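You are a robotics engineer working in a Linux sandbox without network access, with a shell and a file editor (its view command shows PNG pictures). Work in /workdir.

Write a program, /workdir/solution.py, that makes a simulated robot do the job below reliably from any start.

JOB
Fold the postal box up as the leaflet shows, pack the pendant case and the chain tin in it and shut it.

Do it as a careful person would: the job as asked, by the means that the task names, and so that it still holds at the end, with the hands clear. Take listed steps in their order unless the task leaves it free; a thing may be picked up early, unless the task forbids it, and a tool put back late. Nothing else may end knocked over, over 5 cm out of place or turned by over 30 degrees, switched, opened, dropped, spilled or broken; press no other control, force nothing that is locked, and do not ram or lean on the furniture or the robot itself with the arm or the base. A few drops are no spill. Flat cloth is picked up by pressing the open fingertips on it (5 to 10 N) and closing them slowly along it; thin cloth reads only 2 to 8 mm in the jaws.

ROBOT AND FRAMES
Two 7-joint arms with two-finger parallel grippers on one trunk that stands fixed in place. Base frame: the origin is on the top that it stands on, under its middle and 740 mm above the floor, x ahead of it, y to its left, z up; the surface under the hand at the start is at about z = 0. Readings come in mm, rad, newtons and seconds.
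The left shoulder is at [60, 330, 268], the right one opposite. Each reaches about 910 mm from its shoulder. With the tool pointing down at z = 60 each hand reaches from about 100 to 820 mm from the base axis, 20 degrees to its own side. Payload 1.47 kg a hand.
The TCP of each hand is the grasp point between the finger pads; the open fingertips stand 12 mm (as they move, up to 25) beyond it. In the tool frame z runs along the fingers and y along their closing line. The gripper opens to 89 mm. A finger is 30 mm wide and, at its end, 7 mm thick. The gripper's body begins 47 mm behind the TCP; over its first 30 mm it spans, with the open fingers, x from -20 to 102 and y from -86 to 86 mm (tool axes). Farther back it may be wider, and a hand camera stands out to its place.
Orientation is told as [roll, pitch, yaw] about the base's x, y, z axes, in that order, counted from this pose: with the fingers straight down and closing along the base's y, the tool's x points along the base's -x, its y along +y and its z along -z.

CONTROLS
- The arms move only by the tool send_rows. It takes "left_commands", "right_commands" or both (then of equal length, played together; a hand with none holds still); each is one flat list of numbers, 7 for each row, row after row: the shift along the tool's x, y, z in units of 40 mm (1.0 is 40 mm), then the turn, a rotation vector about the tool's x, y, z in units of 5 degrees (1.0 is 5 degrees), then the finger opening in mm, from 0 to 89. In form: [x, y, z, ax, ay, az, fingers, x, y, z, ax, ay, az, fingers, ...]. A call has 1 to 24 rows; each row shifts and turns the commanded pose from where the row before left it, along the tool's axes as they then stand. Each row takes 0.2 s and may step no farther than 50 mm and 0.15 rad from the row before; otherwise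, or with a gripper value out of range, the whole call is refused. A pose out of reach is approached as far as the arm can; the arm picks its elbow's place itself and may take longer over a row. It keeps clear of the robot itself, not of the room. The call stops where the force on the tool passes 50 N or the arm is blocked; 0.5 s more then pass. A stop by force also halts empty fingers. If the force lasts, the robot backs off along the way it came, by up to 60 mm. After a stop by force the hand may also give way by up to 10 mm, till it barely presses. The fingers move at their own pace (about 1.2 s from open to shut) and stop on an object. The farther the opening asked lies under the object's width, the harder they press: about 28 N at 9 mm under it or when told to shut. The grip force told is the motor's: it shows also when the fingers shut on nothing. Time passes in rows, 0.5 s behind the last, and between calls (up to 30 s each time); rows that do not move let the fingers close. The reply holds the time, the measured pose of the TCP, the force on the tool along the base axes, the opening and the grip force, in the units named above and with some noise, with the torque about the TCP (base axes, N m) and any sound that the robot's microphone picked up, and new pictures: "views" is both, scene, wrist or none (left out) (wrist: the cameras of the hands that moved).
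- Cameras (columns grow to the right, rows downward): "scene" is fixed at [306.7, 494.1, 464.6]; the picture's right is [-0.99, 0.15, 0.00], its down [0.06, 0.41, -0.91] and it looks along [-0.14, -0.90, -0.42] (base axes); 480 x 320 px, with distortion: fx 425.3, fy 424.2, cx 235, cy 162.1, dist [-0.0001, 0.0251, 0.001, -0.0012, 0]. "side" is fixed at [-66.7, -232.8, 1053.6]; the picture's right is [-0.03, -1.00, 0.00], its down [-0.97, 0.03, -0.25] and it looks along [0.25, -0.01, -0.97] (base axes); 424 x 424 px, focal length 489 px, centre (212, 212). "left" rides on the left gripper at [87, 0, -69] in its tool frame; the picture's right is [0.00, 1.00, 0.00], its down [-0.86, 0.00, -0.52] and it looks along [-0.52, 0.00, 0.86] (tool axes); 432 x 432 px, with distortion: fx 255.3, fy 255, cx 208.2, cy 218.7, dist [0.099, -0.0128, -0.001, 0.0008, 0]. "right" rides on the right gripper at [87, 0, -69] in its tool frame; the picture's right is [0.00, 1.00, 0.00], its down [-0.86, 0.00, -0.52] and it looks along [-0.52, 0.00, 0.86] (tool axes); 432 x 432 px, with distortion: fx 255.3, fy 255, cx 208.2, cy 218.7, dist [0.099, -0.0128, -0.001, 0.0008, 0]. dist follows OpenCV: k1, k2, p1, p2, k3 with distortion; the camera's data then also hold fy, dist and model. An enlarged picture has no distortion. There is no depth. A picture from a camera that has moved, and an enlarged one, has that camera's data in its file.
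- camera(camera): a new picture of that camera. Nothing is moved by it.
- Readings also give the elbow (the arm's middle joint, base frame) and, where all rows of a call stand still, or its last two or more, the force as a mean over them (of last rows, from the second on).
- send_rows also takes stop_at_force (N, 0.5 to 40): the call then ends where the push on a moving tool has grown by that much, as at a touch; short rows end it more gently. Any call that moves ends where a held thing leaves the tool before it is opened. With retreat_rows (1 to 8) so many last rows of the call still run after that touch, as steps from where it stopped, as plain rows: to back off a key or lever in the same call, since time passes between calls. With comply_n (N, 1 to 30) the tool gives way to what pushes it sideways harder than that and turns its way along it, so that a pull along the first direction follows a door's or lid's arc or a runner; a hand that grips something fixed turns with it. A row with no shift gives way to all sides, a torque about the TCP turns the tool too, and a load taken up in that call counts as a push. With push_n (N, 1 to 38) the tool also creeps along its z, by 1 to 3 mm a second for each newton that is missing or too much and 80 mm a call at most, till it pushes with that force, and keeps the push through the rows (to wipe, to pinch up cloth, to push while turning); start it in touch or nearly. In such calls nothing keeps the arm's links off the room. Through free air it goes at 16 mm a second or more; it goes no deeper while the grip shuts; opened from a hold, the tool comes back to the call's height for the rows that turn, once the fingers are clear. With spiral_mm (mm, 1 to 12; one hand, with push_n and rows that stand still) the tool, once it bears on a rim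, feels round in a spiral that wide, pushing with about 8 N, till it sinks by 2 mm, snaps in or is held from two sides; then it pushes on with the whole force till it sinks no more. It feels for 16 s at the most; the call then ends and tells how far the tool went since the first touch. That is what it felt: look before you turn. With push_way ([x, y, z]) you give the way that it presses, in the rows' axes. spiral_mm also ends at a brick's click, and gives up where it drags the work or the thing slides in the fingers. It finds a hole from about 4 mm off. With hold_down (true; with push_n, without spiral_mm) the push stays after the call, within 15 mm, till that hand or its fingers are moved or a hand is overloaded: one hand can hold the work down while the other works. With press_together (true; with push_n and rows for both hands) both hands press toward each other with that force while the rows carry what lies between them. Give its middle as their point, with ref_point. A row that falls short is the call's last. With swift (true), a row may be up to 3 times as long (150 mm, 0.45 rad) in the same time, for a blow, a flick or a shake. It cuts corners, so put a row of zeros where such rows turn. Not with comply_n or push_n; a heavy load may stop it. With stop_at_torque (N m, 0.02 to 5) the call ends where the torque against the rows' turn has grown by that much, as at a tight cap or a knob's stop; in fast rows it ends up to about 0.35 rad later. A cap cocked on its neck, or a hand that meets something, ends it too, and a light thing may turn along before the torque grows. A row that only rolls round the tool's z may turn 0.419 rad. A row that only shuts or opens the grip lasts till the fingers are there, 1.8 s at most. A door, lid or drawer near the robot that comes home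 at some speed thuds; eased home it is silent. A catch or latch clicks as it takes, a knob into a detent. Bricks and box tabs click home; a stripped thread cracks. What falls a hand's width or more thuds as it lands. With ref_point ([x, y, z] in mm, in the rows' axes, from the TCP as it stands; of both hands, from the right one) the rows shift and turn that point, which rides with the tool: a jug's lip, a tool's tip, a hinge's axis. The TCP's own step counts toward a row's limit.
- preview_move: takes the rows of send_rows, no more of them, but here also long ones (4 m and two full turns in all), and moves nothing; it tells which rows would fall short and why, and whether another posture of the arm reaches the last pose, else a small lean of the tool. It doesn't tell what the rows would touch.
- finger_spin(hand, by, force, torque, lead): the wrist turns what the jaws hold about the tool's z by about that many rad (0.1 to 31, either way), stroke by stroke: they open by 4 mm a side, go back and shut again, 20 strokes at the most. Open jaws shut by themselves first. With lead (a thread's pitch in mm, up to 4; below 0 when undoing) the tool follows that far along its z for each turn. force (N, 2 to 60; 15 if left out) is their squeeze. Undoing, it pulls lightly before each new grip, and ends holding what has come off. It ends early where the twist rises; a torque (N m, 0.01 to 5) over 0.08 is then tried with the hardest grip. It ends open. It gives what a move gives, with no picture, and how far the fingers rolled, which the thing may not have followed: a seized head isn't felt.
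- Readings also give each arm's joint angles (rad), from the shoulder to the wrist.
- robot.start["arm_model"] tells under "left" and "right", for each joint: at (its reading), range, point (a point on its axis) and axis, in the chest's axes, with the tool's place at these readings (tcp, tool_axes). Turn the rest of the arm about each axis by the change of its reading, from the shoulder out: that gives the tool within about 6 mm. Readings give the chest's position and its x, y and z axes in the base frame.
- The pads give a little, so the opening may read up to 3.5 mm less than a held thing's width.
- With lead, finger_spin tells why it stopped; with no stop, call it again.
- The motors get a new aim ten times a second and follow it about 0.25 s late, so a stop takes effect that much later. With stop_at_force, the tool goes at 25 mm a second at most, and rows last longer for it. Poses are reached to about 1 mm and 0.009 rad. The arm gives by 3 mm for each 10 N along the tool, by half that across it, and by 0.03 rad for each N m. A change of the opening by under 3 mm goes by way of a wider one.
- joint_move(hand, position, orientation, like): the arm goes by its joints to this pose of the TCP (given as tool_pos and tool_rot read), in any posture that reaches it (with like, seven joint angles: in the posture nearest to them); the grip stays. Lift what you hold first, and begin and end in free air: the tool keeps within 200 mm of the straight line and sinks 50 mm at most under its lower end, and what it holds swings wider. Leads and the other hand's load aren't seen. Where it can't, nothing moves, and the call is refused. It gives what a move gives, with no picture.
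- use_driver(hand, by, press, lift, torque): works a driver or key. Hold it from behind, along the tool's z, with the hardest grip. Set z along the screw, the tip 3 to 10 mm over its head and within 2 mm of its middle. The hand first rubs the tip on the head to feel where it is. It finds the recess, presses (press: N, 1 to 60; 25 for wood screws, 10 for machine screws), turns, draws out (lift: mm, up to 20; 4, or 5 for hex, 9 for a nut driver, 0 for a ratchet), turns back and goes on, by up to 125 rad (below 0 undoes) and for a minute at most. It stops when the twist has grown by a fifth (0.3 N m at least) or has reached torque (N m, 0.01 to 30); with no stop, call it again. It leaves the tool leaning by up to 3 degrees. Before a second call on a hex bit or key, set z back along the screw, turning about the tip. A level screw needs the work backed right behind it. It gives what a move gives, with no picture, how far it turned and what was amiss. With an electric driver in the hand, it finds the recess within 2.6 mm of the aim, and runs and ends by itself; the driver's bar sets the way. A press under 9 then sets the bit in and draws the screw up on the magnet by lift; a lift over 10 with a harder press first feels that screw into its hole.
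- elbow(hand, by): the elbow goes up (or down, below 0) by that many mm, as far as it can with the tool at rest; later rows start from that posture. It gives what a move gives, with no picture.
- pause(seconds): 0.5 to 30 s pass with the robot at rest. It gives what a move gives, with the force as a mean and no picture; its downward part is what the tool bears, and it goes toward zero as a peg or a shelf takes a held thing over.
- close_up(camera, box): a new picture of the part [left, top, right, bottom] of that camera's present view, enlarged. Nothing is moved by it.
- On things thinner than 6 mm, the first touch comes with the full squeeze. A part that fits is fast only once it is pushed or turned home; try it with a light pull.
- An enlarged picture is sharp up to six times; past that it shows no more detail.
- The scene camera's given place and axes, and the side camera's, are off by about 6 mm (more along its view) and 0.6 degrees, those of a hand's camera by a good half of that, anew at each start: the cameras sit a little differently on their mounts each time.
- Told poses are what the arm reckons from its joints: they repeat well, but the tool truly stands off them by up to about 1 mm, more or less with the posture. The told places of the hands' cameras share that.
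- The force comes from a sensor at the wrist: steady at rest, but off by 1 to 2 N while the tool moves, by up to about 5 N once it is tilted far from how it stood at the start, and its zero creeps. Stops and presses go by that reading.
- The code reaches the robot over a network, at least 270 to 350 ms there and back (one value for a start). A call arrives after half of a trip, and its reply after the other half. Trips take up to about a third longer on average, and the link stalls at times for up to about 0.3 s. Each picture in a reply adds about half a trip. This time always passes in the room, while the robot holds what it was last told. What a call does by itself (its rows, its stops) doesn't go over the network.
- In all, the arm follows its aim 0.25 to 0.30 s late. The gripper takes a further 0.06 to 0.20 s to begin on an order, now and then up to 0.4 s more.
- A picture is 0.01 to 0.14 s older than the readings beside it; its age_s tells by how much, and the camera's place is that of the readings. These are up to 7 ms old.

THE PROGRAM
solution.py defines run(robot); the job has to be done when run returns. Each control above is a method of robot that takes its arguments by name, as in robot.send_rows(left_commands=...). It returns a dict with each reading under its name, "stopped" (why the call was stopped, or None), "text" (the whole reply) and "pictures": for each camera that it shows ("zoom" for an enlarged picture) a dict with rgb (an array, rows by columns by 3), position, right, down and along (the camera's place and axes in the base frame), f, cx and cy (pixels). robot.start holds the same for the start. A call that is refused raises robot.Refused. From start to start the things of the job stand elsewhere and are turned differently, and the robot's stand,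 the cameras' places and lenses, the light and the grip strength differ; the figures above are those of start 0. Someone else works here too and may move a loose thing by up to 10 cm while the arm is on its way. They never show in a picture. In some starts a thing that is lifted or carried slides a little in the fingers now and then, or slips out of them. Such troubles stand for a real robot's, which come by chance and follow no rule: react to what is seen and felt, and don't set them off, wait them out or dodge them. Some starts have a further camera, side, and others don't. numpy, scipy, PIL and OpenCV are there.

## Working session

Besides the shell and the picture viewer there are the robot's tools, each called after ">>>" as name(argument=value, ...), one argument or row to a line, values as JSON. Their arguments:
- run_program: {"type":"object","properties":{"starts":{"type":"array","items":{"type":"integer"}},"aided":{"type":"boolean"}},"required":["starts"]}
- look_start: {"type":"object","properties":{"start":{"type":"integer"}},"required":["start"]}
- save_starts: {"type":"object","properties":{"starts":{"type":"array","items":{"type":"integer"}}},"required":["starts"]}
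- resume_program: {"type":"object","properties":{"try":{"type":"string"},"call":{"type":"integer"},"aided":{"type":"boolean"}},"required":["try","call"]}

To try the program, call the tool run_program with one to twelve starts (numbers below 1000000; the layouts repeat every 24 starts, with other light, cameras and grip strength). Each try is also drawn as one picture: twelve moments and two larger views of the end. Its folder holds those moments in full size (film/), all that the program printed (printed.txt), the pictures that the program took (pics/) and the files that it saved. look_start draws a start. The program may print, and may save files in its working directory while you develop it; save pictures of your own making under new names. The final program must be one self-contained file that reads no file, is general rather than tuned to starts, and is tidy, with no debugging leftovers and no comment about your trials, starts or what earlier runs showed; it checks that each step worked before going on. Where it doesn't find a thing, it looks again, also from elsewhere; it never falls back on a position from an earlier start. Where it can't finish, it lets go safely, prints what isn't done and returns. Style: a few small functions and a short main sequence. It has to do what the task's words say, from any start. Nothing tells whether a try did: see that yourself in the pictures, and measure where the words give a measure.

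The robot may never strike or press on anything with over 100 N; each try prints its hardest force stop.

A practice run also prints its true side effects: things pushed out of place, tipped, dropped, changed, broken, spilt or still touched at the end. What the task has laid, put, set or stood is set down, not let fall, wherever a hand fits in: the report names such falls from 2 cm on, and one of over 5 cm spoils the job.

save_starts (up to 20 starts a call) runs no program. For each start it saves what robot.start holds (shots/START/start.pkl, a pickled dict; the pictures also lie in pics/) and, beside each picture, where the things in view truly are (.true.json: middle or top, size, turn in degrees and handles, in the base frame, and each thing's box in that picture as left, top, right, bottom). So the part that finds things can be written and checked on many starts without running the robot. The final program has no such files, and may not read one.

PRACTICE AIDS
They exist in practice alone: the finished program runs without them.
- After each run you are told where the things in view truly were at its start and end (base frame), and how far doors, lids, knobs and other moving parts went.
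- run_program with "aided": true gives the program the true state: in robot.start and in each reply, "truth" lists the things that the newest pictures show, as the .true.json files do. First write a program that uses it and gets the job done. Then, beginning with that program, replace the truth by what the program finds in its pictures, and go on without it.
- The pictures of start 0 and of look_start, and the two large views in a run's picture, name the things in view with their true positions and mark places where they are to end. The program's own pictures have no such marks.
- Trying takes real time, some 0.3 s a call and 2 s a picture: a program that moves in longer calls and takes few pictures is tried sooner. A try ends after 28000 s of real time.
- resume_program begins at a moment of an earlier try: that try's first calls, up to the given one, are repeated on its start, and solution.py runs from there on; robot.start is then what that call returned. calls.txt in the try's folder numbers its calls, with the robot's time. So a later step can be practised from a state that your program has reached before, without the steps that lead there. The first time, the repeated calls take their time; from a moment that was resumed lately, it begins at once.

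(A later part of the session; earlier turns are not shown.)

View /workdir/m_in.png

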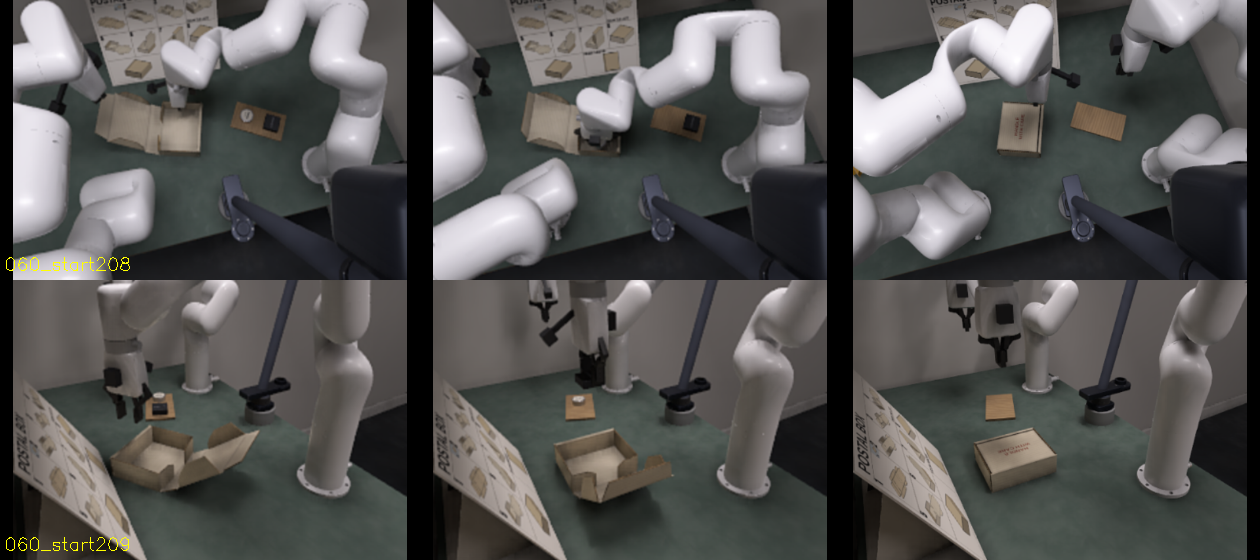

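>>> run_program(
  starts=[236,237,238,239,240,241,242,243,244,245,246,247],
)

```text
start 236: the program ran to its end; ended at 1138 s after 569 calls; force stops 0; side effects: none; picture: runs/063_start236/film.png
truly, at the start (base frame, mm): postal box middle [94.0, -184.0, 2.0], turned 89.0 degrees; pendant case middle [119.0, 198.0, 19.0], turned 9.0 degrees; postal box inside top [93.0, -184.0, 3.0], turned 89.0 degrees; chain tin middle [134.0, 105.0, 18.0], turned 9.0 degrees; postal box inner wall middle [249.0, -187.0, 2.0], turned to -0.0 degrees (shut 90.0, open 0.0); postal box wall top middle [221.0, -186.0, 2.0], turned to -0.0 degrees (shut 90.0, open 0.0); postal box front wall middle [192.0, -186.0, 2.0], turned to -0.0 degrees (shut 90.0, open 0.0); postal box left front ear middle [190.0, -298.0, 2.0], turned to -0.0 degrees (shut 90.0, open 0.0); postal box right front ear middle [194.0, -74.0, 2.0], turned to -0.0 degrees (shut 90.0, open 0.0); order board middle [126.0, 151.0, 5.0], turned 9.0 degrees; postal box left side middle [93.0, -296.0, 2.0], turned to -0.0 degrees (shut 90.0, open 0.0)
truly, at the end (base frame, mm): postal box middle [267.0, -186.0, 2.0], turned -3.0 degrees; pendant case middle [311.0, -185.0, 13.0], turned 86.0 degrees; postal box inside top [268.0, -184.0, 3.0], turned -3.0 degrees; chain tin middle [230.0, -185.0, 12.0], turned 6.0 degrees; postal box wall top middle [264.0, -254.0, 53.0], turned to 91.0 degrees (shut 90.0, open 0.0); postal box lid middle [268.0, -179.0, 52.0], turned to 92.8 degrees (shut 90.0, open 0.0); postal box lid flap middle [264.0, -246.0, 31.0], turned to 86.8 degrees (shut 90.0, open 0.0); postal box inner wall middle [264.0, -250.0, 27.0], turned to 88.3 degrees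 (shut 90.0, open 0.0); postal box front wall middle [264.0, -258.0, 27.0], turned to 89.4 degrees (shut 90.0, open 0.0); postal box right front ear middle [321.0, -257.0, 27.0], turned to 89.6 degrees (shut 90.0, open 0.0); postal box left front ear middle [207.0, -251.0, 27.0], turned to 89.6 degrees (shut 90.0, open 0.0); postal box right lid wing middle [347.0, -186.0, 33.0], turned to 96.5 degrees (shut 90.0, open 0.0); postal box left lid wing middle [188.0, -178.0, 33.0], turned to 96.6 degrees (shut 90.0, open 0.0); postal box right side middle [354.0, -190.0, 27.0], turned to 89.9 degrees (shut 90.0, open 0.0); postal box left side middle [181.0, -181.0, 27.0], turned to 89.9 degrees (shut 90.0, open 0.0); postal box back wall middle [271.0, -113.0, 27.0], turned to 87.6 degrees (shut 90.0, open 0.0)
truly, parts that move: postal box inner wall turns from 90 (shut) to 0 (open) degrees: -0 at the start, -1.2 to 108.6 on the way, 88.3 at the end; postal box wall top turns from 90 (shut) to 0 (open) degrees: -0 at the start, -0 to 97.9 on the way, 91 at the end; postal box front wall turns from 90 (shut) to 0 (open) degrees: -0 at the start, -0.3 to 90.5 on the way, 89.4 at the end; postal box left front ear turns from 90 (shut) to 0 (open) degrees: -0 at the start, -58.9 to 166.6 on the way, 89.6 at the end; postal box right front ear turns from 90 (shut) to 0 (open) degrees: -0 at the start, -55.3 to 166.5 on the way, 89.6 at the end; postal box left side turns from 90 (shut) to 0 (open) degrees: -0 at the start, -0 to 154.8 on the way, 89.9 at the end; postal box right side turns from 90 (shut) to 0 (open) degrees: -0 at the start, -0 to 153.7 on the way, 89.9 at the end; postal box left back ear turns from 90 (shut) to 0 (open) degrees: 0 at the start, -58.9 to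 167.5 on the way, 89.5 at the end

start 237: the program ran to its end; ended at 1648 s after 752 calls; force stops 0; side effects: none; picture: runs/063_start237/film.png
truly, at the start (base frame, mm): postal box middle [70.0, 164.0, 2.0], turned -71.0 degrees; pendant case middle [215.0, -76.0, 19.0], turned -15.0 degrees; postal box inside top [71.0, 165.0, 3.0], turned -71.0 degrees; chain tin middle [191.0, -167.0, 18.0], turned -15.0 degrees; postal box leaflet middle [534.0, 172.0, 133.0], turned -87.0 degrees; postal box lid flap middle [331.0, 255.0, 2.0], turned to 0.0 degrees (shut 90.0, open 0.0); postal box lid middle [248.0, 226.0, 2.0], turned to 0.0 degrees (shut 90.0, open 0.0); postal box right lid wing middle [284.0, 132.0, 2.0], turned to 0.0 degrees (shut 90.0, open 0.0); postal box left lid wing middle [218.0, 323.0, 2.0], turned to 0.0 degrees (shut 90.0, open 0.0); order board middle [203.0, -122.0, 5.0], turned -15.0 degrees; postal box back wall middle [161.0, 196.0, 2.0], turned to -0.0 degrees (shut 90.0, open 0.0); postal box right back ear middle [198.0, 90.0, 2.0], turned to 0.0 degrees (shut 90.0, open 0.0); postal box left back ear middle [124.0, 302.0, 2.0], turned to 0.0 degrees (shut 90.0, open 0.0); postal box right side middle [106.0, 58.0, 2.0], turned to -0.0 degrees (shut 90.0, open 0.0)
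truly, at the end (base frame, mm): postal box middle [214.0, 129.0, 2.0], turned -11.0 degrees; pendant case middle [255.0, 124.0, 13.0], turned -97.0 degrees; postal box inside top [214.0, 131.0, 3.0], turned -11.0 degrees; chain tin middle [176.0, 140.0, 12.0], turned 64.0 degrees; postal box wall top middle [201.0, 62.0, 52.0], turned to 92.0 degrees (shut 90.0, open 0.0); postal box lid middle [215.0, 136.0, 52.0], turned to 92.7 degrees (shut 90.0, open 0.0); postal box lid flap middle [203.0, 70.0, 31.0], turned to 86.9 degrees (shut 90.0, open 0.0); postal box inner wall middle [202.0, 65.0, 27.0], turned to 87.2 degrees (shut 90.0, open 0.0); postal box front wall middle [201.0, 58.0, 27.0], turned to 89.5 degrees (shut 90.0, open 0.0); postal box left front ear middle [145.0, 72.0, 27.0], turned to 89.6 degrees (shut 90.0, open 0.0); postal box right lid wing middle [294.0, 118.0, 33.0], turned to 94.7 degrees (shut 90.0, open 0.0); postal box left lid wing middle [135.0, 148.0, 33.0], turned to 94.2 degrees (shut 90.0, open 0.0); postal box right side middle [299.0, 113.0, 27.0], turned to 89.8 degrees (shut 90.0, open 0.0); postal box left side middle [129.0, 145.0, 27.0], turned to 89.8 degrees (shut 90.0, open 0.0); postal box back wall middle [227.0, 201.0, 27.0], turned to 87.5 degrees (shut 90.0, open 0.0); postal box right back ear middle [283.0, 186.0, 27.0], turned to 89.5 degrees (shut 90.0, open 0.0)
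truly, parts that move: postal box lid flap turns from 90 (shut) to 0 (open) degrees: 0 at the start, -3.1 to 101.2 on the way, 86.9 at the end; postal box lid turns from 90 (shut) to 0 (open) degrees: 0 at the start, -0.2 to 92.7 on the way, 92.7 at the end; postal box right lid wing turns from 90 (shut) to 0 (open) degrees: 0 at the start, 0 to 167.3 on the way, 94.7 at the end; postal box left lid wing turns from 90 (shut) to 0 (open) degrees: 0 at the start, 0 to 169.2 on the way, 94.2 at the end; postal box back wall turns from 90 (shut) to 0 (open) degrees: -0 at the start, -0.6 to 90.5 on the way, 87.5 at the end; postal box right back ear turns from 90 (shut) to 0 (open) degrees: 0 at the start, -57.4 to 167.1 on the way, 89.5 at the end; postal box left back ear turns from 90 (shut) to 0 (open) degrees: 0 at the start, -50.9 to 165.5 on the way, 89.4 at the end; postal box right side turns from 90 (shut) to 0 (open) degrees: -0 at the start, -0 to 154.4 on the way, 89.8 at the end

start 238: the program ran to its end; ended at 1228 s after 641 calls; force stops 0; side effects: none; picture: runs/063_start238/film.png
truly, at the start (base frame, mm): postal box middle [168.0, 151.0, 2.0], turned -90.0 degrees; pendant case middle [86.0, -155.0, 19.0], turned 75.0 degrees; postal box inside top [170.0, 151.0, 3.0], turned -90.0 degrees; chain tin middle [177.0, -179.0, 18.0], turned 75.0 degrees; postal box leaflet middle [574.0, 122.0, 133.0], turned -100.0 degrees; postal box left lid wing middle [361.0, 251.0, 2.0], turned to 0.0 degrees (shut 90.0, open 0.0); postal box lid flap middle [445.0, 150.0, 2.0], turned to 0.0 degrees (shut 90.0, open 0.0); postal box right lid wing middle [360.0, 49.0, 2.0], turned to 0.0 degrees (shut 90.0, open 0.0); postal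 box right back ear middle [264.0, 39.0, 2.0], turned to 0.0 degrees (shut 90.0, open 0.0); postal box left back ear middle [265.0, 263.0, 2.0], turned to 0.0 degrees (shut 90.0, open 0.0); postal box lid middle [357.0, 150.0, 2.0], turned to 0.0 degrees (shut 90.0, open 0.0); postal box right side middle [168.0, 39.0, 2.0], turned to -0.0 degrees (shut 90.0, open 0.0); postal box back wall middle [265.0, 151.0, 2.0], turned to -0.0 degrees (shut 90.0, open 0.0); order board middle [131.0, -167.0, 5.0], turned 75.0 degrees; postal box left side middle [169.0, 263.0, 2.0], turned to -0.0 degrees (shut 90.0, open 0.0)
truly, at the end (base frame, mm): postal box middle [260.0, 98.0, 2.0], turned -177.0 degrees; pendant case middle [218.0, 93.0, 13.0], turned -83.0 degrees; postal box inside top [260.0, 96.0, 3.0], turned -177.0 degrees; chain tin middle [299.0, 96.0, 12.0], turned -73.0 degrees; postal box wall top middle [256.0, 166.0, 52.0], turned to 93.4 degrees (shut 90.0, open 0.0); postal box lid middle [260.0, 91.0, 52.0], turned to 92.8 degrees (shut 90.0, open 0.0); postal box lid flap middle [257.0, 158.0, 31.0], turned to 86.9 degrees (shut 90.0, open 0.0); postal box front wall middle [256.0, 170.0, 27.0], turned to 89.5 degrees (shut 90.0, open 0.0); postal box left front ear middle [313.0, 169.0, 27.0], turned to 89.6 degrees (shut 90.0, open 0.0); postal box right front ear middle [199.0, 163.0, 27.0], turned to 89.6 degrees (shut 90.0, open 0.0); postal box left lid wing middle [340.0, 98.0, 33.0], turned to 95.6 degrees (shut 90.0, open 0.0); postal box right lid wing middle [180.0, 90.0, 33.0], turned to 95.1 degrees (shut 90.0, open 0.0); postal box left side middle [346.0, 103.0, 27.0], turned to 89.9 degrees (shut 90.0, open 0.0); postal box right side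 middle [173.0, 93.0, 27.0], turned to 89.9 degrees (shut 90.0, open 0.0); postal box back wall middle [264.0, 25.0, 27.0], turned to 87.6 degrees (shut 90.0, open 0.0); postal box left back ear middle [321.0, 33.0, 27.0], turned to 89.5 degrees (shut 90.0, open 0.0)
truly, parts that move: postal box left lid wing turns from 90 (shut) to 0 (open) degrees: 0 at the start, 0 to 169.4 on the way, 95.6 at the end; postal box lid flap turns from 90 (shut) to 0 (open) degrees: 0 at the start, -3.3 to 103 on the way, 86.9 at the end; postal box right lid wing turns from 90 (shut) to 0 (open) degrees: 0 at the start, 0 to 168.7 on the way, 95.1 at the end; postal box right back ear turns from 90 (shut) to 0 (open) degrees: 0 at the start, -58.2 to 166.1 on the way, 89.5 at the end; postal box left back ear turns from 90 (shut) to 0 (open) degrees: 0 at the start, -58.3 to 166.2 on the way, 89.5 at the end; postal box lid turns from 90 (shut) to 0 (open) degrees: 0 at the start, -0.3 to 92.8 on the way, 92.8 at the end; postal box right side turns from 90 (shut) to 0 (open) degrees: -0 at the start, -0 to 154.6 on the way, 89.9 at the end; postal box back wall turns from 90 (shut) to 0 (open) degrees: -0 at the start, -0.7 to 90.5 on the way, 87.6 at the end
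anew: there is no free way for the arms

start 239: the program ran to its end; ended at 1087 s after 541 calls; force stops 0; side effects: none; picture: runs/063_start239/film.png
truly, at the start (base frame, mm): postal box middle [166.0, 152.0, 2.0], turned -56.0 degrees; pendant case middle [208.0, -199.0, 19.0], turned 28.0 degrees; postal box inside top [167.0, 153.0, 3.0], turned -56.0 degrees; chain tin middle [253.0, -282.0, 18.0], turned 28.0 degrees; postal box right lid wing middle [381.0, 178.0, 2.0], turned to 0.0 degrees (shut 90.0, open 0.0); postal box right back ear middle [309.0, 115.0, 2.0], turned to 0.0 degrees (shut 90.0, open 0.0); postal box lid middle [322.0, 260.0, 2.0], turned to 0.0 degrees (shut 90.0, open 0.0); postal box leaflet middle [595.0, 187.0, 133.0], turned -95.0 degrees; postal box back wall middle [246.0, 207.0, 2.0], turned to -0.0 degrees (shut 90.0, open 0.0); postal box lid flap middle [394.0, 309.0, 2.0], turned to 0.0 degrees (shut 90.0, open 0.0); order board middle [230.0, -240.0, 5.0], turned 28.0 degrees; postal box right side middle [229.0, 60.0, 2.0], turned to -0.0 degrees (shut 90.0, open 0.0); postal box left lid wing middle [267.0, 345.0, 2.0], turned to 0.0 degrees (shut 90.0, open 0.0); postal box left back ear middle [182.0, 300.0, 2.0], turned to 0.0 degrees (shut 90.0, open 0.0); postal box left side middle [102.0, 245.0, 2.0], turned to -0.0 degrees (shut 90.0, open 0.0); postal box right front ear middle [149.0, 5.0, 2.0], turned to -0.0 degrees (shut 90.0, open 0.0)
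truly, at the end (base frame, mm): postal box middle [288.0, 177.0, 2.0], turned -175.0 degrees; pendant case middle [249.0, 171.0, 13.0], turned -87.0 degrees; postal box inside top [288.0, 175.0, 3.0], turned -175.0 degrees; chain tin middle [327.0, 178.0, 12.0], turned 64.0 degrees; postal box wall top middle [281.0, 245.0, 52.0], turned to 93.6 degrees (shut 90.0, open 0.0); postal box lid middle [288.0, 170.0, 52.0], turned to 92.8 degrees (shut 90.0, open 0.0); postal box lid flap middle [282.0, 237.0, 31.0], turned to 86.9 degrees (shut 90.0, open 0.0); postal box front wall middle [281.0, 248.0, 27.0], turned to 89.5 degrees (shut 90.0, open 0.0); postal box inner wall middle [282.0, 241.0, 27.0], turned to 85.6 degrees (shut 90.0, open 0.0); postal box right front ear middle [224.0, 240.0, 27.0], turned to 89.6 degrees (shut 90.0, open 0.0); postal box left front ear middle [338.0, 250.0, 27.0], turned to 89.6 degrees (shut 90.0, open 0.0); postal box right lid wing middle [208.0, 165.0, 33.0], turned to 94.5 degrees (shut 90.0, open 0.0); postal box left lid wing middle [368.0, 180.0, 33.0], turned to 95.7 degrees (shut 90.0, open 0.0); postal box right side middle [201.0, 169.0, 27.0], turned to 89.9 degrees (shut 90.0, open 0.0); postal box left side middle [374.0, 185.0, 27.0], turned to 89.8 degrees (shut 90.0, open 0.0); postal box back wall middle [294.0, 104.0, 27.0], turned to 87.6 degrees (shut 90.0, open 0.0)
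truly, parts that move: postal box right lid wing turns from 90 (shut) to 0 (open) degrees: 0 at the start, 0 to 167.8 on the way, 94.5 at the end; postal box right back ear turns from 90 (shut) to 0 (open) degrees: 0 at the start, -59.6 to 167.3 on the way, 89.4 at the end; postal box lid turns from 90 (shut) to 0 (open) degrees: 0 at the start, -0.4 to 92.8 on the way, 92.8 at the end; postal box back wall turns from 90 (shut) to 0 (open) degrees: -0 at the start, -0.6 to 90.5 on the way, 87.6 at the end; postal box lid flap turns from 90 (shut) to 0 (open) degrees: 0 at the start, -3.3 to 99.7 on the way, 86.9 at the end; postal box right side turns from 90 (shut) to 0 (open) degrees: -0 at the start, -0 to 155 on the way, 89.9 at the end; postal box left lid wing turns from 90 (shut) to 0 (open) degrees: 0 at the start, 0 to 170.1 on the way, 95.7 at the end; postal box left back ear turns from 90 (shut) to 0 (open) degrees: 0 at the start, -58.1 to 166.5 on the way, 89.4 at the end

start 240: the program ran to its end; ended at 1138 s after 537 calls; force stops 1, the hardest at 50 N; side effects: none; picture: runs/063_start240/film.png
truly, at the start (base frame, mm): postal box middle [124.0, -169.0, 2.0], turned -100.0 degrees; pendant case middle [238.0, -424.0, 19.0], turned -18.0 degrees; postal box inside top [126.0, -169.0, 3.0], turned -100.0 degrees; chain tin middle [209.0, -514.0, 18.0], turned -18.0 degrees; postal box leaflet middle [576.0, -161.0, 133.0], turned -87.0 degrees; postal box left lid wing middle [331.0, -103.0, 2.0], turned to 0.0 degrees (shut 90.0, open 0.0); postal box lid flap middle [396.0, -218.0, 2.0], turned to 0.0 degrees (shut 90.0, open 0.0); postal box lid middle [310.0, -202.0, 2.0], turned to 0.0 degrees (shut 90.0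, open 0.0); postal box left back ear middle [239.0, -76.0, 2.0], turned to 0.0 degrees (shut 90.0, open 0.0); postal box back wall middle [220.0, -186.0, 2.0], turned to -0.0 degrees (shut 90.0, open 0.0); postal box right lid wing middle [296.0, -302.0, 2.0], turned to 0.0 degrees (shut 90.0, open 0.0); postal box left side middle [144.0, -58.0, 2.0], turned to -0.0 degrees (shut 90.0, open 0.0); postal box right back ear middle [200.0, -296.0, 2.0], turned to 0.0 degrees (shut 90.0, open 0.0)
truly, at the end (base frame, mm): postal box middle [282.0, -142.0, 2.0], turned -16.0 degrees; pendant case middle [321.0, -151.0, 13.0], turned -20.0 degrees; postal box inside top [283.0, -140.0, 3.0], turned -16.0 degrees; chain tin middle [247.0, -128.0, 12.0], turned 56.0 degrees; postal box wall top middle [263.0, -208.0, 53.0], turned to 89.7 degrees (shut 90.0, open 0.0); postal box lid middle [284.0, -135.0, 52.0], turned to 92.7 degrees (shut 90.0, open 0.0); postal box lid flap middle [265.0, -200.0, 31.0], turned to 86.8 degrees (shut 90.0, open 0.0); postal box inner wall middle [264.0, -204.0, 27.0], turned to 89.7 degrees (shut 90.0, open 0.0); postal box front wall middle [262.0, -211.0, 27.0], turned to 89.4 degrees (shut 90.0, open 0.0); postal box left front ear middle [208.0, -191.0, 27.0], turned to 89.6 degrees (shut 90.0, open 0.0); postal box right front ear middle [318.0, -224.0, 27.0], turned to 89.6 degrees (shut 90.0, open 0.0); postal box left lid wing middle [207.0, -115.0, 33.0], turned to 95.6 degrees (shut 90.0, open 0.0); postal box right lid wing middle [360.0, -161.0, 33.0], turned to 94.9 degrees (shut 90.0, open 0.0); postal box left side middle [199.0, -117.0, 27.0], turned to 89.9 degrees (shut 90.0, open 0.0); postal box right side middle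 [365.0, -166.0, 27.0], turned to 89.7 degrees (shut 90.0, open 0.0); postal box back wall middle [303.0, -72.0, 27.0], turned to 87.6 degrees (shut 90.0, open 0.0)
truly, parts that move: postal box left lid wing turns from 90 (shut) to 0 (open) degrees: 0 at the start, 0 to 169.4 on the way, 95.6 at the end; postal box lid flap turns from 90 (shut) to 0 (open) degrees: 0 at the start, -3.5 to 101.8 on the way, 86.8 at the end; postal box lid turns from 90 (shut) to 0 (open) degrees: 0 at the start, -0.4 to 92.7 on the way, 92.7 at the end; postal box left back ear turns from 90 (shut) to 0 (open) degrees: 0 at the start, -52.6 to 166.5 on the way, 89.5 at the end; postal box back wall turns from 90 (shut) to 0 (open) degrees: -0 at the start, -0.5 to 90.5 on the way, 87.6 at the end; postal box right lid wing turns from 90 (shut) to 0 (open) degrees: 0 at the start, 0 to 168.4 on the way, 94.9 at the end; postal box left side turns from 90 (shut) to 0 (open) degrees: -0 at the start, -0 to 152.9 on the way, 89.9 at the end; postal box right back ear turns from 90 (shut) to 0 (open) degrees: 0 at the start, -55 to 164.5 on the way, 89.4 at the end
anew: stopped in row 5 (right hand): the force on the tool passed its limit at 50 N (the readings are from after the stop); the commanded pose is now the measured one

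start 241: the program ran to its end; ended at 1094 s after 541 calls; force stops 0; side effects: none; picture: runs/063_start241/film.png
truly, at the start (base frame, mm): postal box middle [145.0, 159.0, 2.0], turned -79.0 degrees; pendant case middle [245.0, -72.0, 19.0], turned -101.0 degrees; postal box inside top [147.0, 159.0, 3.0], turned -79.0 degrees; chain tin middle [153.0, -55.0, 18.0], turned -101.0 degrees; postal box leaflet middle [581.0, 173.0, 133.0], turned -93.0 degrees; postal box left lid wing middle [315.0, 295.0, 2.0], turned to 0.0 degrees (shut 90.0, open 0.0); postal box right lid wing middle [353.0, 96.0, 2.0], turned to 0.0 degrees (shut 90.0, open 0.0); postal box lid flap middle [417.0, 211.0, 2.0], turned to 0.0 degrees (shut 90.0, open 0.0); postal box right back ear middle [261.0, 67.0, 2.0], turned to 0.0 degrees (shut 90.0, open 0.0); postal box left back ear middle [219.0, 287.0, 2.0], turned to 0.0 degrees (shut 90.0, open 0.0); postal box lid middle [331.0, 195.0, 2.0], turned to 0.0 degrees (shut 90.0, open 0.0); polishing cloth middle [336.0, 796.0, 17.0], its own corners [[271.0, 856.0, 12.0], [248.0, 783.0, 10.0], [398.0, 777.0, 1.0], [387.0, 893.0, 1.0]], 25% lying open; order board middle [199.0, -64.0, 5.0], turned -101.0 degrees; postal box back wall middle [241.0, 177.0, 2.0], turned to -0.0 degrees (shut 90.0, open 0.0); postal box right side middle [166.0, 48.0, 2.0], turned to -0.0 degrees (shut 90.0, open 0.0)
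truly, at the end (base frame, mm): postal box middle [263.0, 191.0, 2.0], turned -14.0 degrees; pendant case middle [304.0, 183.0, 13.0], turned 76.0 degrees; postal box inside top [264.0, 192.0, 3.0], turned -14.0 degrees; chain tin middle [228.0, 202.0, 12.0], turned -114.0 degrees; postal box back wall middle [281.0, 261.0, 27.0], turned to 87.6 degrees (shut 90.0, open 0.0); postal box right back ear middle [336.0, 243.0, 27.0], turned to 89.5 degrees (shut 90.0, open 0.0); postal box lid middle [265.0, 198.0, 52.0], turned to 92.6 degrees (shut 90.0, open 0.0); postal box left back ear middle [224.0, 271.0, 27.0], turned to 89.4 degrees (shut 90.0, open 0.0); postal box right lid wing middle [342.0, 175.0, 33.0], turned to 95.7 degrees (shut 90.0, open 0.0); postal box right side middle [347.0, 170.0, 27.0], turned to 90.0 degrees (shut 90.0, open 0.0); postal box left lid wing middle [187.0, 214.0, 33.0], turned to 96.2 degrees (shut 90.0, open 0.0); postal box left side middle [179.0, 212.0, 27.0], turned to 89.7 degrees (shut 90.0, open 0.0); postal box wall top middle [247.0, 124.0, 52.0], turned to 94.2 degrees (shut 90.0, open 0.0); order board middle [199.0, -64.0, 5.0], turned -101.0 degrees; postal box lid flap middle [249.0, 132.0, 31.0], turned to 87.1 degrees (shut 90.0, open 0.0); postal box inner wall middle [247.0, 128.0, 27.0], turned to 85.0 degrees (shut 90.0, open 0.0)
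truly, parts that move: postal box left lid wing turns from 90 (shut) to 0 (open) degrees: 0 at the start, 0 to 170.3 on the way, 96.2 at the end; postal box right lid wing turns from 90 (shut) to 0 (open) degrees: 0 at the start, 0 to 169.4 on the way, 95.7 at the end; postal box lid flap turns from 90 (shut) to 0 (open) degrees: 0 at the start, -3 to 100.2 on the way, 87.1 at the end; postal box right back ear turns from 90 (shut) to 0 (open) degrees: 0 at the start, -55.1 to 166.3 on the way, 89.5 at the end; postal box left back ear turns from 90 (shut) to 0 (open) degrees: 0 at the start, -54.1 to 163.1 on the way, 89.4 at the end; postal box lid turns from 90 (shut) to 0 (open) degrees: 0 at the start, -0.2 to 92.6 on the way, 92.6 at the end; postal box back wall turns from 90 (shut) to 0 (open) degrees: -0 at the start, -0.9 to 90.5 on the way, 87.6 at the end; postal box right side turns from 90 (shut) to 0 (open) degrees: -0 at the start, -0 to 153.7 on the way, 90 at the end

start 242: the program ran to its end; ended at 1105 s after 554 calls; force stops 0; side effects: none; picture: runs/063_start242/film.png
truly, at the start (base frame, mm): postal box middle [138.0, 157.0, 2.0], turned 114.0 degrees; pendant case middle [104.0, 505.0, 19.0], turned 99.0 degrees; postal box inside top [136.0, 156.0, 3.0], turned 114.0 degrees; chain tin middle [197.0, 519.0, 18.0], turned 99.0 degrees; postal box left front ear middle [273.0, 95.0, 2.0], turned to -0.0 degrees (shut 90.0, open 0.0); order board middle [151.0, 512.0, 5.0], turned 99.0 degrees; postal box inner wall middle [279.0, 220.0, 2.0], turned to -0.0 degrees (shut 90.0, open 0.0); postal box wall top middle [253.0, 209.0, 2.0], turned to -0.0 degrees (shut 90.0, open 0.0); postal box left side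 middle [184.0, 54.0, 2.0], turned to -0.0 degrees (shut 90.0, open 0.0); postal box front wall middle [226.0, 197.0, 2.0], turned to -0.0 degrees (shut 90.0, open 0.0); postal box left back ear middle [96.0, 15.0, 2.0], turned to 0.0 degrees (shut 90.0, open 0.0)
truly, at the end (base frame, mm): postal box middle [261.0, 135.0, 2.0], turned -175.0 degrees; pendant case middle [223.0, 128.0, 13.0], turned 95.0 degrees; postal box inside top [261.0, 133.0, 3.0], turned -175.0 degrees; chain tin middle [300.0, 132.0, 12.0], turned 43.0 degrees; postal box lid middle [262.0, 128.0, 52.0], turned to 92.9 degrees (shut 90.0, open 0.0); postal box wall top middle [255.0, 203.0, 52.0], turned to 93.9 degrees (shut 90.0, open 0.0); postal box lid flap middle [256.0, 195.0, 30.0], turned to 86.8 degrees (shut 90.0, open 0.0); postal box left lid wing middle [341.0, 138.0, 33.0], turned to 96.2 degrees (shut 90.0, open 0.0); postal box right lid wing middle [182.0, 123.0, 33.0], turned to 96.0 degrees (shut 90.0, open 0.0); postal box inner wall middle [255.0, 199.0, 27.0], turned to 85.3 degrees (shut 90.0, open 0.0); postal box back wall middle [268.0, 62.0, 27.0], turned to 87.6 degrees (shut 90.0, open 0.0); postal box front wall middle [254.0, 206.0, 27.0], turned to 89.5 degrees (shut 90.0, open 0.0); postal box left side middle [347.0, 143.0, 27.0], turned to 89.7 degrees (shut 90.0, open 0.0); postal box left back ear middle [325.0, 72.0, 27.0], turned to 89.5 degrees (shut 90.0, open 0.0); postal box right side middle [175.0, 127.0, 27.0], turned to 89.8 degrees (shut 90.0, open 0.0); postal box left front ear middle [312.0, 208.0, 27.0], turned to 89.6 degrees (shut 90.0, open 0.0)
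truly, parts that move: postal box left front ear turns from 90 (shut) to 0 (open) degrees: -0 at the start, -59.3 to 165.1 on the way, 89.6 at the end; postal box inner wall turns from 90 (shut) to 0 (open) degrees: -0 at the start, -0.6 to 108.9 on the way, 85.3 at the end; postal box wall top turns from 90 (shut) to 0 (open) degrees: -0 at the start, -0.1 to 98 on the way, 93.9 at the end; postal box left side turns from 90 (shut) to 0 (open) degrees: -0 at the start, -0 to 154.9 on the way, 89.7 at the end; postal box front wall turns from 90 (shut) to 0 (open) degrees: -0 at the start, -0 to 90.5 on the way, 89.5 at the end; postal box left back ear turns from 90 (shut) to 0 (open) degrees: 0 at the start, -59.2 to 164.1 on the way, 89.5 at the end; postal box back wall turns from 90 (shut) to 0 (open) degrees: -0 at the start, -0.4 to 90.5 on the way, 87.6 at the end; postal box left lid wing turns from 90 (shut) to 0 (open) degrees: 0 at the start, 0 to 170.5 on the way, 96.2 at the end

start 243: the program ran to its end; ended at 980 s after 488 calls; force stops 0; side effects: none; picture: runs/063_start243/film.png
truly, at the start (base frame, mm): postal box middle [176.0, 117.0, 2.0], turned -77.0 degrees; pendant case middle [174.0, -179.0, 19.0], turned 121.0 degrees; postal box inside top [178.0, 117.0, 3.0], turned -77.0 degrees; chain tin middle [255.0, -130.0, 18.0], turned 121.0 degrees; postal box leaflet middle [573.0, 54.0, 133.0], turned -94.0 degrees; order board middle [215.0, -154.0, 5.0], turned 121.0 degrees; postal box lid middle [361.0, 158.0, 2.0], turned to 0.0 degrees (shut 90.0, open 0.0); postal box right lid wing middle [386.0, 60.0, 2.0], turned to 0.0 degrees (shut 90.0, open 0.0); postal box left lid wing middle [342.0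, 258.0, 2.0], turned to 0.0 degrees (shut 90.0, open 0.0); postal box right back ear middle [295.0, 29.0, 2.0], turned to 0.0 degrees (shut 90.0, open 0.0); postal box back wall middle [271.0, 138.0, 2.0], turned to -0.0 degrees (shut 90.0, open 0.0); postal box lid flap middle [446.0, 178.0, 2.0], turned to 0.0 degrees (shut 90.0, open 0.0); postal box left back ear middle [246.0, 247.0, 2.0], turned to 0.0 degrees (shut 90.0, open 0.0); postal box right side middle [201.0, 8.0, 2.0], turned to -0.0 degrees (shut 90.0, open 0.0); postal box left side middle [151.0, 226.0, 2.0], turned to -0.0 degrees (shut 90.0, open 0.0); postal box front wall middle [81.0, 96.0, 2.0], turned to -0.0 degrees (shut 90.0, open 0.0)
truly, at the end (base frame, mm): postal box middle [298.0, 94.0, 2.0], turned -12.0 degrees; pendant case middle [337.0, 88.0, 13.0], turned 164.0 degrees; postal box inside top [298.0, 96.0, 3.0], turned -12.0 degrees; chain tin middle [264.0, 106.0, 12.0], turned 109.0 degrees; postal box wall top middle [284.0, 27.0, 52.0], turned to 94.4 degrees (shut 90.0, open 0.0); postal box lid middle [299.0, 101.0, 52.0], turned to 92.8 degrees (shut 90.0, open 0.0); postal box lid flap middle [285.0, 35.0, 31.0], turned to 86.8 degrees (shut 90.0, open 0.0); postal box front wall middle [283.0, 24.0, 27.0], turned to 89.5 degrees (shut 90.0, open 0.0); postal box inner wall middle [284.0, 31.0, 27.0], turned to 84.8 degrees (shut 90.0, open 0.0); postal box right front ear middle [340.0, 15.0, 27.0], turned to 89.6 degrees (shut 90.0, open 0.0); postal box left front ear middle [228.0, 39.0, 27.0], turned to 89.6 degrees (shut 90.0, open 0.0); postal box right lid wing middle [377.0, 81.0, 33.0], turned to 94.8 degrees (shut 90.0, open 0.0); postal box left lid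 wing middle [220.0, 115.0, 33.0], turned to 95.0 degrees (shut 90.0, open 0.0); postal box right side middle [383.0, 76.0, 27.0], turned to 89.8 degrees (shut 90.0, open 0.0); postal box left side middle [213.0, 112.0, 27.0], turned to 89.9 degrees (shut 90.0, open 0.0); postal box back wall middle [313.0, 165.0, 27.0], turned to 87.6 degrees (shut 90.0, open 0.0)
truly, parts that move: postal box lid turns from 90 (shut) to 0 (open) degrees: 0 at the start, -0.4 to 92.8 on the way, 92.8 at the end; postal box right lid wing turns from 90 (shut) to 0 (open) degrees: 0 at the start, 0 to 167.9 on the way, 94.8 at the end; postal box left lid wing turns from 90 (shut) to 0 (open) degrees: 0 at the start, 0 to 168.3 on the way, 95 at the end; postal box right back ear turns from 90 (shut) to 0 (open) degrees: 0 at the start, -51.7 to 166.4 on the way, 89.4 at the end; postal box back wall turns from 90 (shut) to 0 (open) degrees: -0 at the start, -0.6 to 90.5 on the way, 87.6 at the end; postal box lid flap turns from 90 (shut) to 0 (open) degrees: 0 at the start, -4.1 to 100.9 on the way, 86.8 at the end; postal box left back ear turns from 90 (shut) to 0 (open) degrees: 0 at the start, -62.3 to 167 on the way, 89.5 at the end; postal box right side turns from 90 (shut) to 0 (open) degrees: -0 at the start, -0 to 152.7 on the way, 89.8 at the end

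start 244: the program ran to its end; ended at 1058 s after 517 calls; force stops 0; side effects: none; picture: runs/063_start244/film.png
truly, at the start (base frame, mm): postal box middle [172.0, 146.0, 2.0], turned -87.0 degrees; pendant case middle [214.0, -80.0, 19.0], turned 68.0 degrees; postal box inside top [174.0, 146.0, 3.0], turned -87.0 degrees; chain tin middle [301.0, -115.0, 18.0], turned 68.0 degrees; postal box leaflet middle [595.0, 167.0, 133.0], turned -90.0 degrees; postal box right lid wing middle [369.0, 55.0, 2.0], turned to 0.0 degrees (shut 90.0, open 0.0); postal box left lid wing middle [359.0, 257.0, 2.0], turned to 0.0 degrees (shut 90.0, open 0.0); order board middle [258.0, -97.0, 5.0], turned 68.0 degrees; postal box lid flap middle [448.0, 161.0, 2.0], turned to 0.0 degrees (shut 90.0, open 0.0); postal box lid middle [361.0, 156.0, 2.0], turned to 0.0 degrees (shut 90.0, open 0.0); postal box right back ear middle [274.0, 39.0, 2.0], turned to 0.0 degrees (shut 90.0, open 0.0); postal box left back ear middle [263.0, 263.0, 2.0], turned to 0.0 degrees (shut 90.0, open 0.0); postal box back wall middle [269.0, 151.0, 2.0], turned to -0.0 degrees (shut 90.0, open 0.0); postal box right side middle [178.0, 34.0, 2.0], turned to -0.0 degrees (shut 90.0, open 0.0); postal box left side middle [166.0, 258.0, 2.0], turned to -0.0 degrees (shut 90.0, open 0.0)
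truly, at the end (base frame, mm): postal box middle [346.0, 424.0, 2.0], turned -177.0 degrees; pendant case middle [311.0, 420.0, 13.0], turned 93.0 degrees; postal box inside top [347.0, 423.0, 3.0], turned -177.0 degrees; chain tin middle [384.0, 424.0, 12.0], turned 71.0 degrees; postal box wall top middle [343.0, 493.0, 52.0], turned to 92.5 degrees (shut 90.0, open 0.0); postal box lid middle [347.0, 417.0, 50.0], turned to 94.7 degrees (shut 90.0, open 0.0); postal box right front ear middle [285.0, 489.0, 27.0], turned to 89.6 degrees (shut 90.0, open 0.0); postal box inner wall middle [343.0, 489.0, 27.0], turned to 86.7 degrees (shut 90.0, open 0.0); postal box front wall middle [342.0, 496.0, 27.0], turned to 89.5 degrees (shut 90.0, open 0.0); postal box lid flap middle [343.0, 484.0, 26.0], turned to 85.0 degrees (shut 90.0, open 0.0); postal box right lid wing middle [267.0, 415.0, 31.0], turned to 96.6 degrees (shut 90.0, open 0.0); postal box right side middle [260.0, 419.0, 27.0], turned to 89.9 degrees (shut 90.0, open 0.0); postal box left front ear middle [400.0, 496.0, 27.0], turned to 89.6 degrees (shut 90.0, open 0.0); postal box left lid wing middle [426.0, 424.0, 31.0], turned to 97.2 degrees (shut 90.0, open 0.0); postal box right back ear middle [292.0, 353.0, 27.0], turned to 89.5 degrees (shut 90.0, open 0.0); postal box left side middle [433.0, 429.0, 27.0], turned to 89.8 degrees (shut 90.0, open 0.0)
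truly, parts that move: postal box right lid wing turns from 90 (shut) to 0 (open) degrees: 0 at the start, 0 to 171.3 on the way, 96.6 at the end; postal box left lid wing turns from 90 (shut) to 0 (open) degrees: 0 at the start, 0 to 172 on the way, 97.2 at the end; postal box lid flap turns from 90 (shut) to 0 (open) degrees: 0 at the start, -3.1 to 99.9 on the way, 85 at the end; postal box lid turns from 90 (shut) to 0 (open) degrees: 0 at the start, -0.2 to 94.7 on the way, 94.7 at the end; postal box right back ear turns from 90 (shut) to 0 (open) degrees: 0 at the start, -58.5 to 168 on the way, 89.5 at the end; postal box left back ear turns from 90 (shut) to 0 (open) degrees: 0 at the start, -60.7 to 164.2 on the way, 89.5 at the end; postal box back wall turns from 90 (shut) to 0 (open) degrees: -0 at the start, -0.5 to 90.5 on the way, 87.7 at the end; postal box right side turns from 90 (shut) to 0 (open) degrees: -0 at the start, -0 to 154.7 on the way, 89.9 at the end
anew: stopped (right hand): the arm was blocked (forearm on something outside); the commanded pose is now the measured one

start 245: the program ran to its end; ended at 1221 s after 607 calls; force stops 0; side effects: none; picture: runs/063_start245/film.png
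truly, at the start (base frame, mm): postal box middle [176.0, 151.0, 2.0], turned -62.0 degrees; pendant case middle [227.0, -252.0, 19.0], turned 158.0 degrees; postal box inside top [178.0, 152.0, 3.0], turned -62.0 degrees; chain tin middle [262.0, -164.0, 18.0], turned 158.0 degrees; postal box right lid wing middle [394.0, 153.0, 2.0], turned to 0.0 degrees (shut 90.0, open 0.0); postal box right back ear middle [315.0, 98.0, 2.0], turned to 0.0 degrees (shut 90.0, open 0.0); postal box leaflet middle [570.0, 59.0, 133.0], turned -89.0 degrees; postal box lid middle [343.0, 241.0, 2.0], turned to 0.0 degrees (shut 90.0, open 0.0); postal box back wall middle [262.0, 197.0, 2.0], turned to -0.0 degrees (shut 90.0, open 0.0); order board middle [245.0, -208.0, 5.0], turned 158.0 degrees; postal box lid flap middle [420.0, 283.0, 2.0], turned to 0.0 degrees (shut 90.0, open 0.0); postal box right side middle [229.0, 52.0, 2.0], turned to -0.0 degrees (shut 90.0, open 0.0); postal box left lid wing middle [297.0, 332.0, 2.0], turned to 0.0 degrees (shut 90.0, open 0.0); postal box left back ear middle [208.0, 296.0, 2.0], turned to 0.0 degrees (shut 90.0, open 0.0); postal box left side middle [123.0, 250.0, 2.0], turned to -0.0 degrees (shut 90.0, open 0.0); postal box right front ear middle [144.0, 6.0, 2.0], turned to -0.0 degrees (shut 90.0, open 0.0)
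truly, at the end (base frame, mm): postal box middle [251.0, 47.0, 2.0], turned -2.0 degrees; pendant case middle [291.0, 48.0, 13.0], turned 88.0 degrees; postal box inside top [251.0, 49.0, 3.0], turned -2.0 degrees; chain tin middle [215.0, 50.0, 12.0], turned 126.0 degrees; postal box lid middle [252.0, 54.0, 52.0], turned to 92.8 degrees (shut 90.0, open 0.0); postal box left lid wing middle [171.0, 54.0, 33.0], turned to 95.0 degrees (shut 90.0, open 0.0); postal box left back ear middle [196.0, 118.0, 27.0], turned to 89.5 degrees (shut 90.0, open 0.0); postal box left side middle [165.0, 50.0, 27.0], turned to 90.0 degrees (shut 90.0, open 0.0); postal box back wall middle [254.0, 120.0, 27.0], turned to 87.6 degrees (shut 90.0, open 0.0); postal box wall top middle [249.0, -21.0, 52.0], turned to 92.6 degrees (shut 90.0, open 0.0); postal box right back ear middle [311.0, 114.0, 27.0], turned to 89.5 degrees (shut 90.0, open 0.0); postal box lid flap middle [249.0, -13.0, 31.0], turned to 86.9 degrees (shut 90.0, open 0.0); postal box left front ear middle [192.0, -19.0, 27.0], turned to 89.6 degrees (shut 90.0, open 0.0); order board middle [245.0, -208.0, 5.0], turned 158.0 degrees; postal box inner wall middle [249.0, -17.0, 27.0], turned to 86.6 degrees (shut 90.0, open 0.0); postal box front wall middle [249.0, -25.0, 27.0], turned to 89.5 degrees (shut 90.0, open 0.0)
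truly, parts that move: postal box right lid wing turns from 90 (shut) to 0 (open) degrees: 0 at the start, 0 to 167.2 on the way, 94.5 at the end; postal box right back ear turns from 90 (shut) to 0 (open) degrees: 0 at the start, -56.4 to 167.5 on the way, 89.5 at the end; postal box lid turns from 90 (shut) to 0 (open) degrees: 0 at the start, -0.4 to 92.8 on the way, 92.8 at the end; postal box back wall turns from 90 (shut) to 0 (open) degrees: -0 at the start, -0.4 to 90.5 on the way, 87.6 at the end; postal box lid flap turns from 90 (shut) to 0 (open) degrees: 0 at the start, -2.9 to 99.7 on the way, 86.9 at the end; postal box right side turns from 90 (shut) to 0 (open) degrees: -0 at the start, -0 to 154.1 on the way, 90 at the end; postal box left lid wing turns from 90 (shut) to 0 (open) degrees: 0 at the start, 0 to 168.6 on the way, 95 at the end; postal box left back ear turns from 90 (shut) to 0 (open) degrees: 0 at the start, -56.9 to 164.3 on the way, 89.5 at the end

start 246: the program ran to its end; ended at 1194 s after 573 calls; force stops 0; side effects: none; picture: runs/063_start246/film.png
truly, at the start (base frame, mm): postal box middle [125.0, 140.0, 2.0], turned -89.0 degrees; pendant case middle [218.0, -125.0, 19.0], turned -78.0 degrees; postal box inside top [127.0, 140.0, 3.0], turned -89.0 degrees; chain tin middle [127.0, -145.0, 18.0], turned -78.0 degrees; postal box leaflet middle [550.0, 91.0, 133.0], turned -87.0 degrees; postal box right lid wing middle [319.0, 41.0, 2.0], turned to 0.0 degrees (shut 90.0, open 0.0); postal box left lid wing middle [316.0, 244.0, 2.0], turned to 0.0 degrees (shut 90.0, open 0.0); postal box lid flap middle [402.0, 144.0, 2.0], turned to 0.0 degrees (shut 90.0, open 0.0); postal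 box right back ear middle [224.0, 29.0, 2.0], turned to 0.0 degrees (shut 90.0, open 0.0); postal box lid middle [315.0, 143.0, 2.0], turned to 0.0 degrees (shut 90.0, open 0.0); postal box left back ear middle [220.0, 253.0, 2.0], turned to 0.0 degrees (shut 90.0, open 0.0); order board middle [172.0, -135.0, 5.0], turned -78.0 degrees; postal box back wall middle [223.0, 141.0, 2.0], turned to -0.0 degrees (shut 90.0, open 0.0); postal box right side middle [127.0, 28.0, 2.0], turned to -0.0 degrees (shut 90.0, open 0.0); postal box left side middle [124.0, 252.0, 2.0], turned to -0.0 degrees (shut 90.0, open 0.0)
truly, at the end (base frame, mm): postal box middle [242.0, 407.0, 2.0], turned -176.0 degrees; pendant case middle [204.0, 401.0, 13.0], turned -174.0 degrees; postal box inside top [243.0, 405.0, 3.0], turned -176.0 degrees; chain tin middle [281.0, 407.0, 12.0], turned -73.0 degrees; postal box wall top middle [237.0, 475.0, 53.0], turned to 91.1 degrees (shut 90.0, open 0.0); postal box lid middle [243.0, 400.0, 52.0], turned to 93.0 degrees (shut 90.0, open 0.0); postal box left front ear middle [294.0, 479.0, 27.0], turned to 89.6 degrees (shut 90.0, open 0.0); postal box lid flap middle [238.0, 467.0, 30.0], turned to 86.7 degrees (shut 90.0, open 0.0); postal box left lid wing middle [323.0, 409.0, 33.0], turned to 95.9 degrees (shut 90.0, open 0.0); postal box inner wall middle [237.0, 471.0, 27.0], turned to 88.2 degrees (shut 90.0, open 0.0); postal box front wall middle [237.0, 478.0, 27.0], turned to 89.4 degrees (shut 90.0, open 0.0); postal box left side middle [329.0, 414.0, 27.0], turned to 89.7 degrees (shut 90.0, open 0.0); postal box right front ear middle [180.0, 470.0, 27.0], turned to 89.6 degrees (shut 90.0, open 0.0); order board middle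 [172.0, -135.0, 5.0], turned -78.0 degrees; postal box left back ear middle [306.0, 343.0, 27.0], turned to 89.4 degrees (shut 90.0, open 0.0); postal box right lid wing middle [163.0, 396.0, 33.0], turned to 94.6 degrees (shut 90.0, open 0.0)
truly, parts that move: postal box right lid wing turns from 90 (shut) to 0 (open) degrees: 0 at the start, 0 to 168.1 on the way, 94.6 at the end; postal box left lid wing turns from 90 (shut) to 0 (open) degrees: 0 at the start, 0 to 170.2 on the way, 95.9 at the end; postal box lid flap turns from 90 (shut) to 0 (open) degrees: 0 at the start, -5.9 to 100.1 on the way, 86.7 at the end; postal box right back ear turns from 90 (shut) to 0 (open) degrees: 0 at the start, -65.4 to 162.7 on the way, 89.5 at the end; postal box lid turns from 90 (shut) to 0 (open) degrees: 0 at the start, -0.2 to 93 on the way, 93 at the end; postal box left back ear turns from 90 (shut) to 0 (open) degrees: 0 at the start, -59.9 to 167.8 on the way, 89.4 at the end; postal box back wall turns from 90 (shut) to 0 (open) degrees: -0 at the start, -0.9 to 90.5 on the way, 87.6 at the end; postal box right side turns from 90 (shut) to 0 (open) degrees: -0 at the start, -0 to 156.8 on the way, 89.4 at the end

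start 247: the program ran to its end; ended at 953 s after 467 calls; force stops 0; side effects: none; picture: runs/063_start247/film.png
truly, at the start (base frame, mm): postal box middle [186.0, 140.0, 2.0], turned -54.0 degrees; pendant case middle [184.0, -195.0, 19.0], turned -168.0 degrees; postal box inside top [188.0, 141.0, 3.0], turned -54.0 degrees; chain tin middle [163.0, -103.0, 18.0], turned -168.0 degrees; postal box leaflet middle [601.0, 235.0, 133.0], turned -94.0 degrees; postal box lid middle [338.0, 252.0, 2.0], turned to 0.0 degrees (shut 90.0, open 0.0); postal box lid flap middle [409.0, 304.0, 2.0], turned to 0.0 degrees (shut 90.0, open 0.0); postal box right lid wing middle [401.0, 173.0, 2.0], turned to 0.0 degrees (shut 90.0, open 0.0); postal box left lid wing middle [281.0, 335.0, 2.0], turned to 0.0 degrees (shut 90.0, open 0.0); postal box back wall middle [264.0, 197.0, 2.0], turned to -0.0 degrees (shut 90.0, open 0.0); postal box right back ear middle [331.0, 107.0, 2.0], turned to 0.0 degrees (shut 90.0, open 0.0); postal box left back ear middle [197.0, 287.0, 2.0], turned to 0.0 degrees (shut 90.0, open 0.0); postal box right side middle [253.0, 49.0, 2.0], turned to -0.0 degrees (shut 90.0, open 0.0); order board middle [173.0, -149.0, 5.0], turned -168.0 degrees; postal box right front ear middle [174.0, -8.0, 2.0], turned to -0.0 degrees (shut 90.0, open 0.0); postal box left side middle [119.0, 230.0, 2.0], turned to -0.0 degrees (shut 90.0, open 0.0)
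truly, at the end (base frame, mm): postal box middle [300.0, 265.0, 2.0], turned 175.0 degrees; pendant case middle [259.0, 267.0, 13.0], turned 88.0 degrees; postal box inside top [300.0, 263.0, 3.0], turned 175.0 degrees; chain tin middle [335.0, 260.0, 12.0], turned 67.0 degrees; postal box wall top middle [306.0, 333.0, 52.0], turned to 93.0 degrees (shut 90.0, open 0.0); postal box lid middle [300.0, 258.0, 52.0], turned to 93.1 degrees (shut 90.0, open 0.0); postal box lid flap middle [306.0, 325.0, 30.0], turned to 86.6 degrees (shut 90.0, open 0.0); postal box left front ear middle [364.0, 328.0, 27.0], turned to 89.6 degrees (shut 90.0, open 0.0); postal box inner wall middle [306.0, 329.0, 27.0], turned to 86.2 degrees (shut 90.0, open 0.0); postal box front wall middle [307.0, 336.0, 27.0], turned to 89.4 degrees (shut 90.0, open 0.0); postal box left lid wing middle [380.0, 253.0, 33.0], turned to 93.5 degrees (shut 90.0, open 0.0); postal box left side middle [387.0, 257.0, 27.0], turned to 89.8 degrees (shut 90.0, open 0.0); postal box right front ear middle [249.0, 338.0, 27.0], turned to 89.6 degrees (shut 90.0, open 0.0); postal box right lid wing middle [220.0, 268.0, 33.0], turned to 95.3 degrees (shut 90.0, open 0.0); postal box left back ear middle [352.0, 191.0, 27.0], turned to 89.5 degrees (shut 90.0, open 0.0); postal box right side middle [214.0, 273.0, 27.0], turned to 89.9 degrees (shut 90.0, open 0.0)
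truly, parts that move: postal box lid turns from 90 (shut) to 0 (open) degrees: 0 at the start, -0.4 to 93.1 on the way, 93.1 at the end; postal box lid flap turns from 90 (shut) to 0 (open) degrees: 0 at the start, -4 to 102.8 on the way, 86.6 at the end; postal box right lid wing turns from 90 (shut) to 0 (open) degrees: 0 at the start, 0 to 169 on the way, 95.3 at the end; postal box left lid wing turns from 90 (shut) to 0 (open) degrees: 0 at the start, 0 to 171.2 on the way, 93.5 at the end; postal box back wall turns from 90 (shut) to 0 (open) degrees: -0 at the start, -0.6 to 90.5 on the way, 87.6 at the end; postal box right back ear turns from 90 (shut) to 0 (open) degrees: 0 at the start, -58.8 to 167 on the way, 89.5 at the end; postal box left back ear turns from 90 (shut) to 0 (open) degrees: 0 at the start, -55.3 to 165.6 on the way, 89.5 at the end; postal box right side turns from 90 (shut) to 0 (open) degrees: -0 at the start, -0 to 154.8 on the way, 89.9 at the end
```

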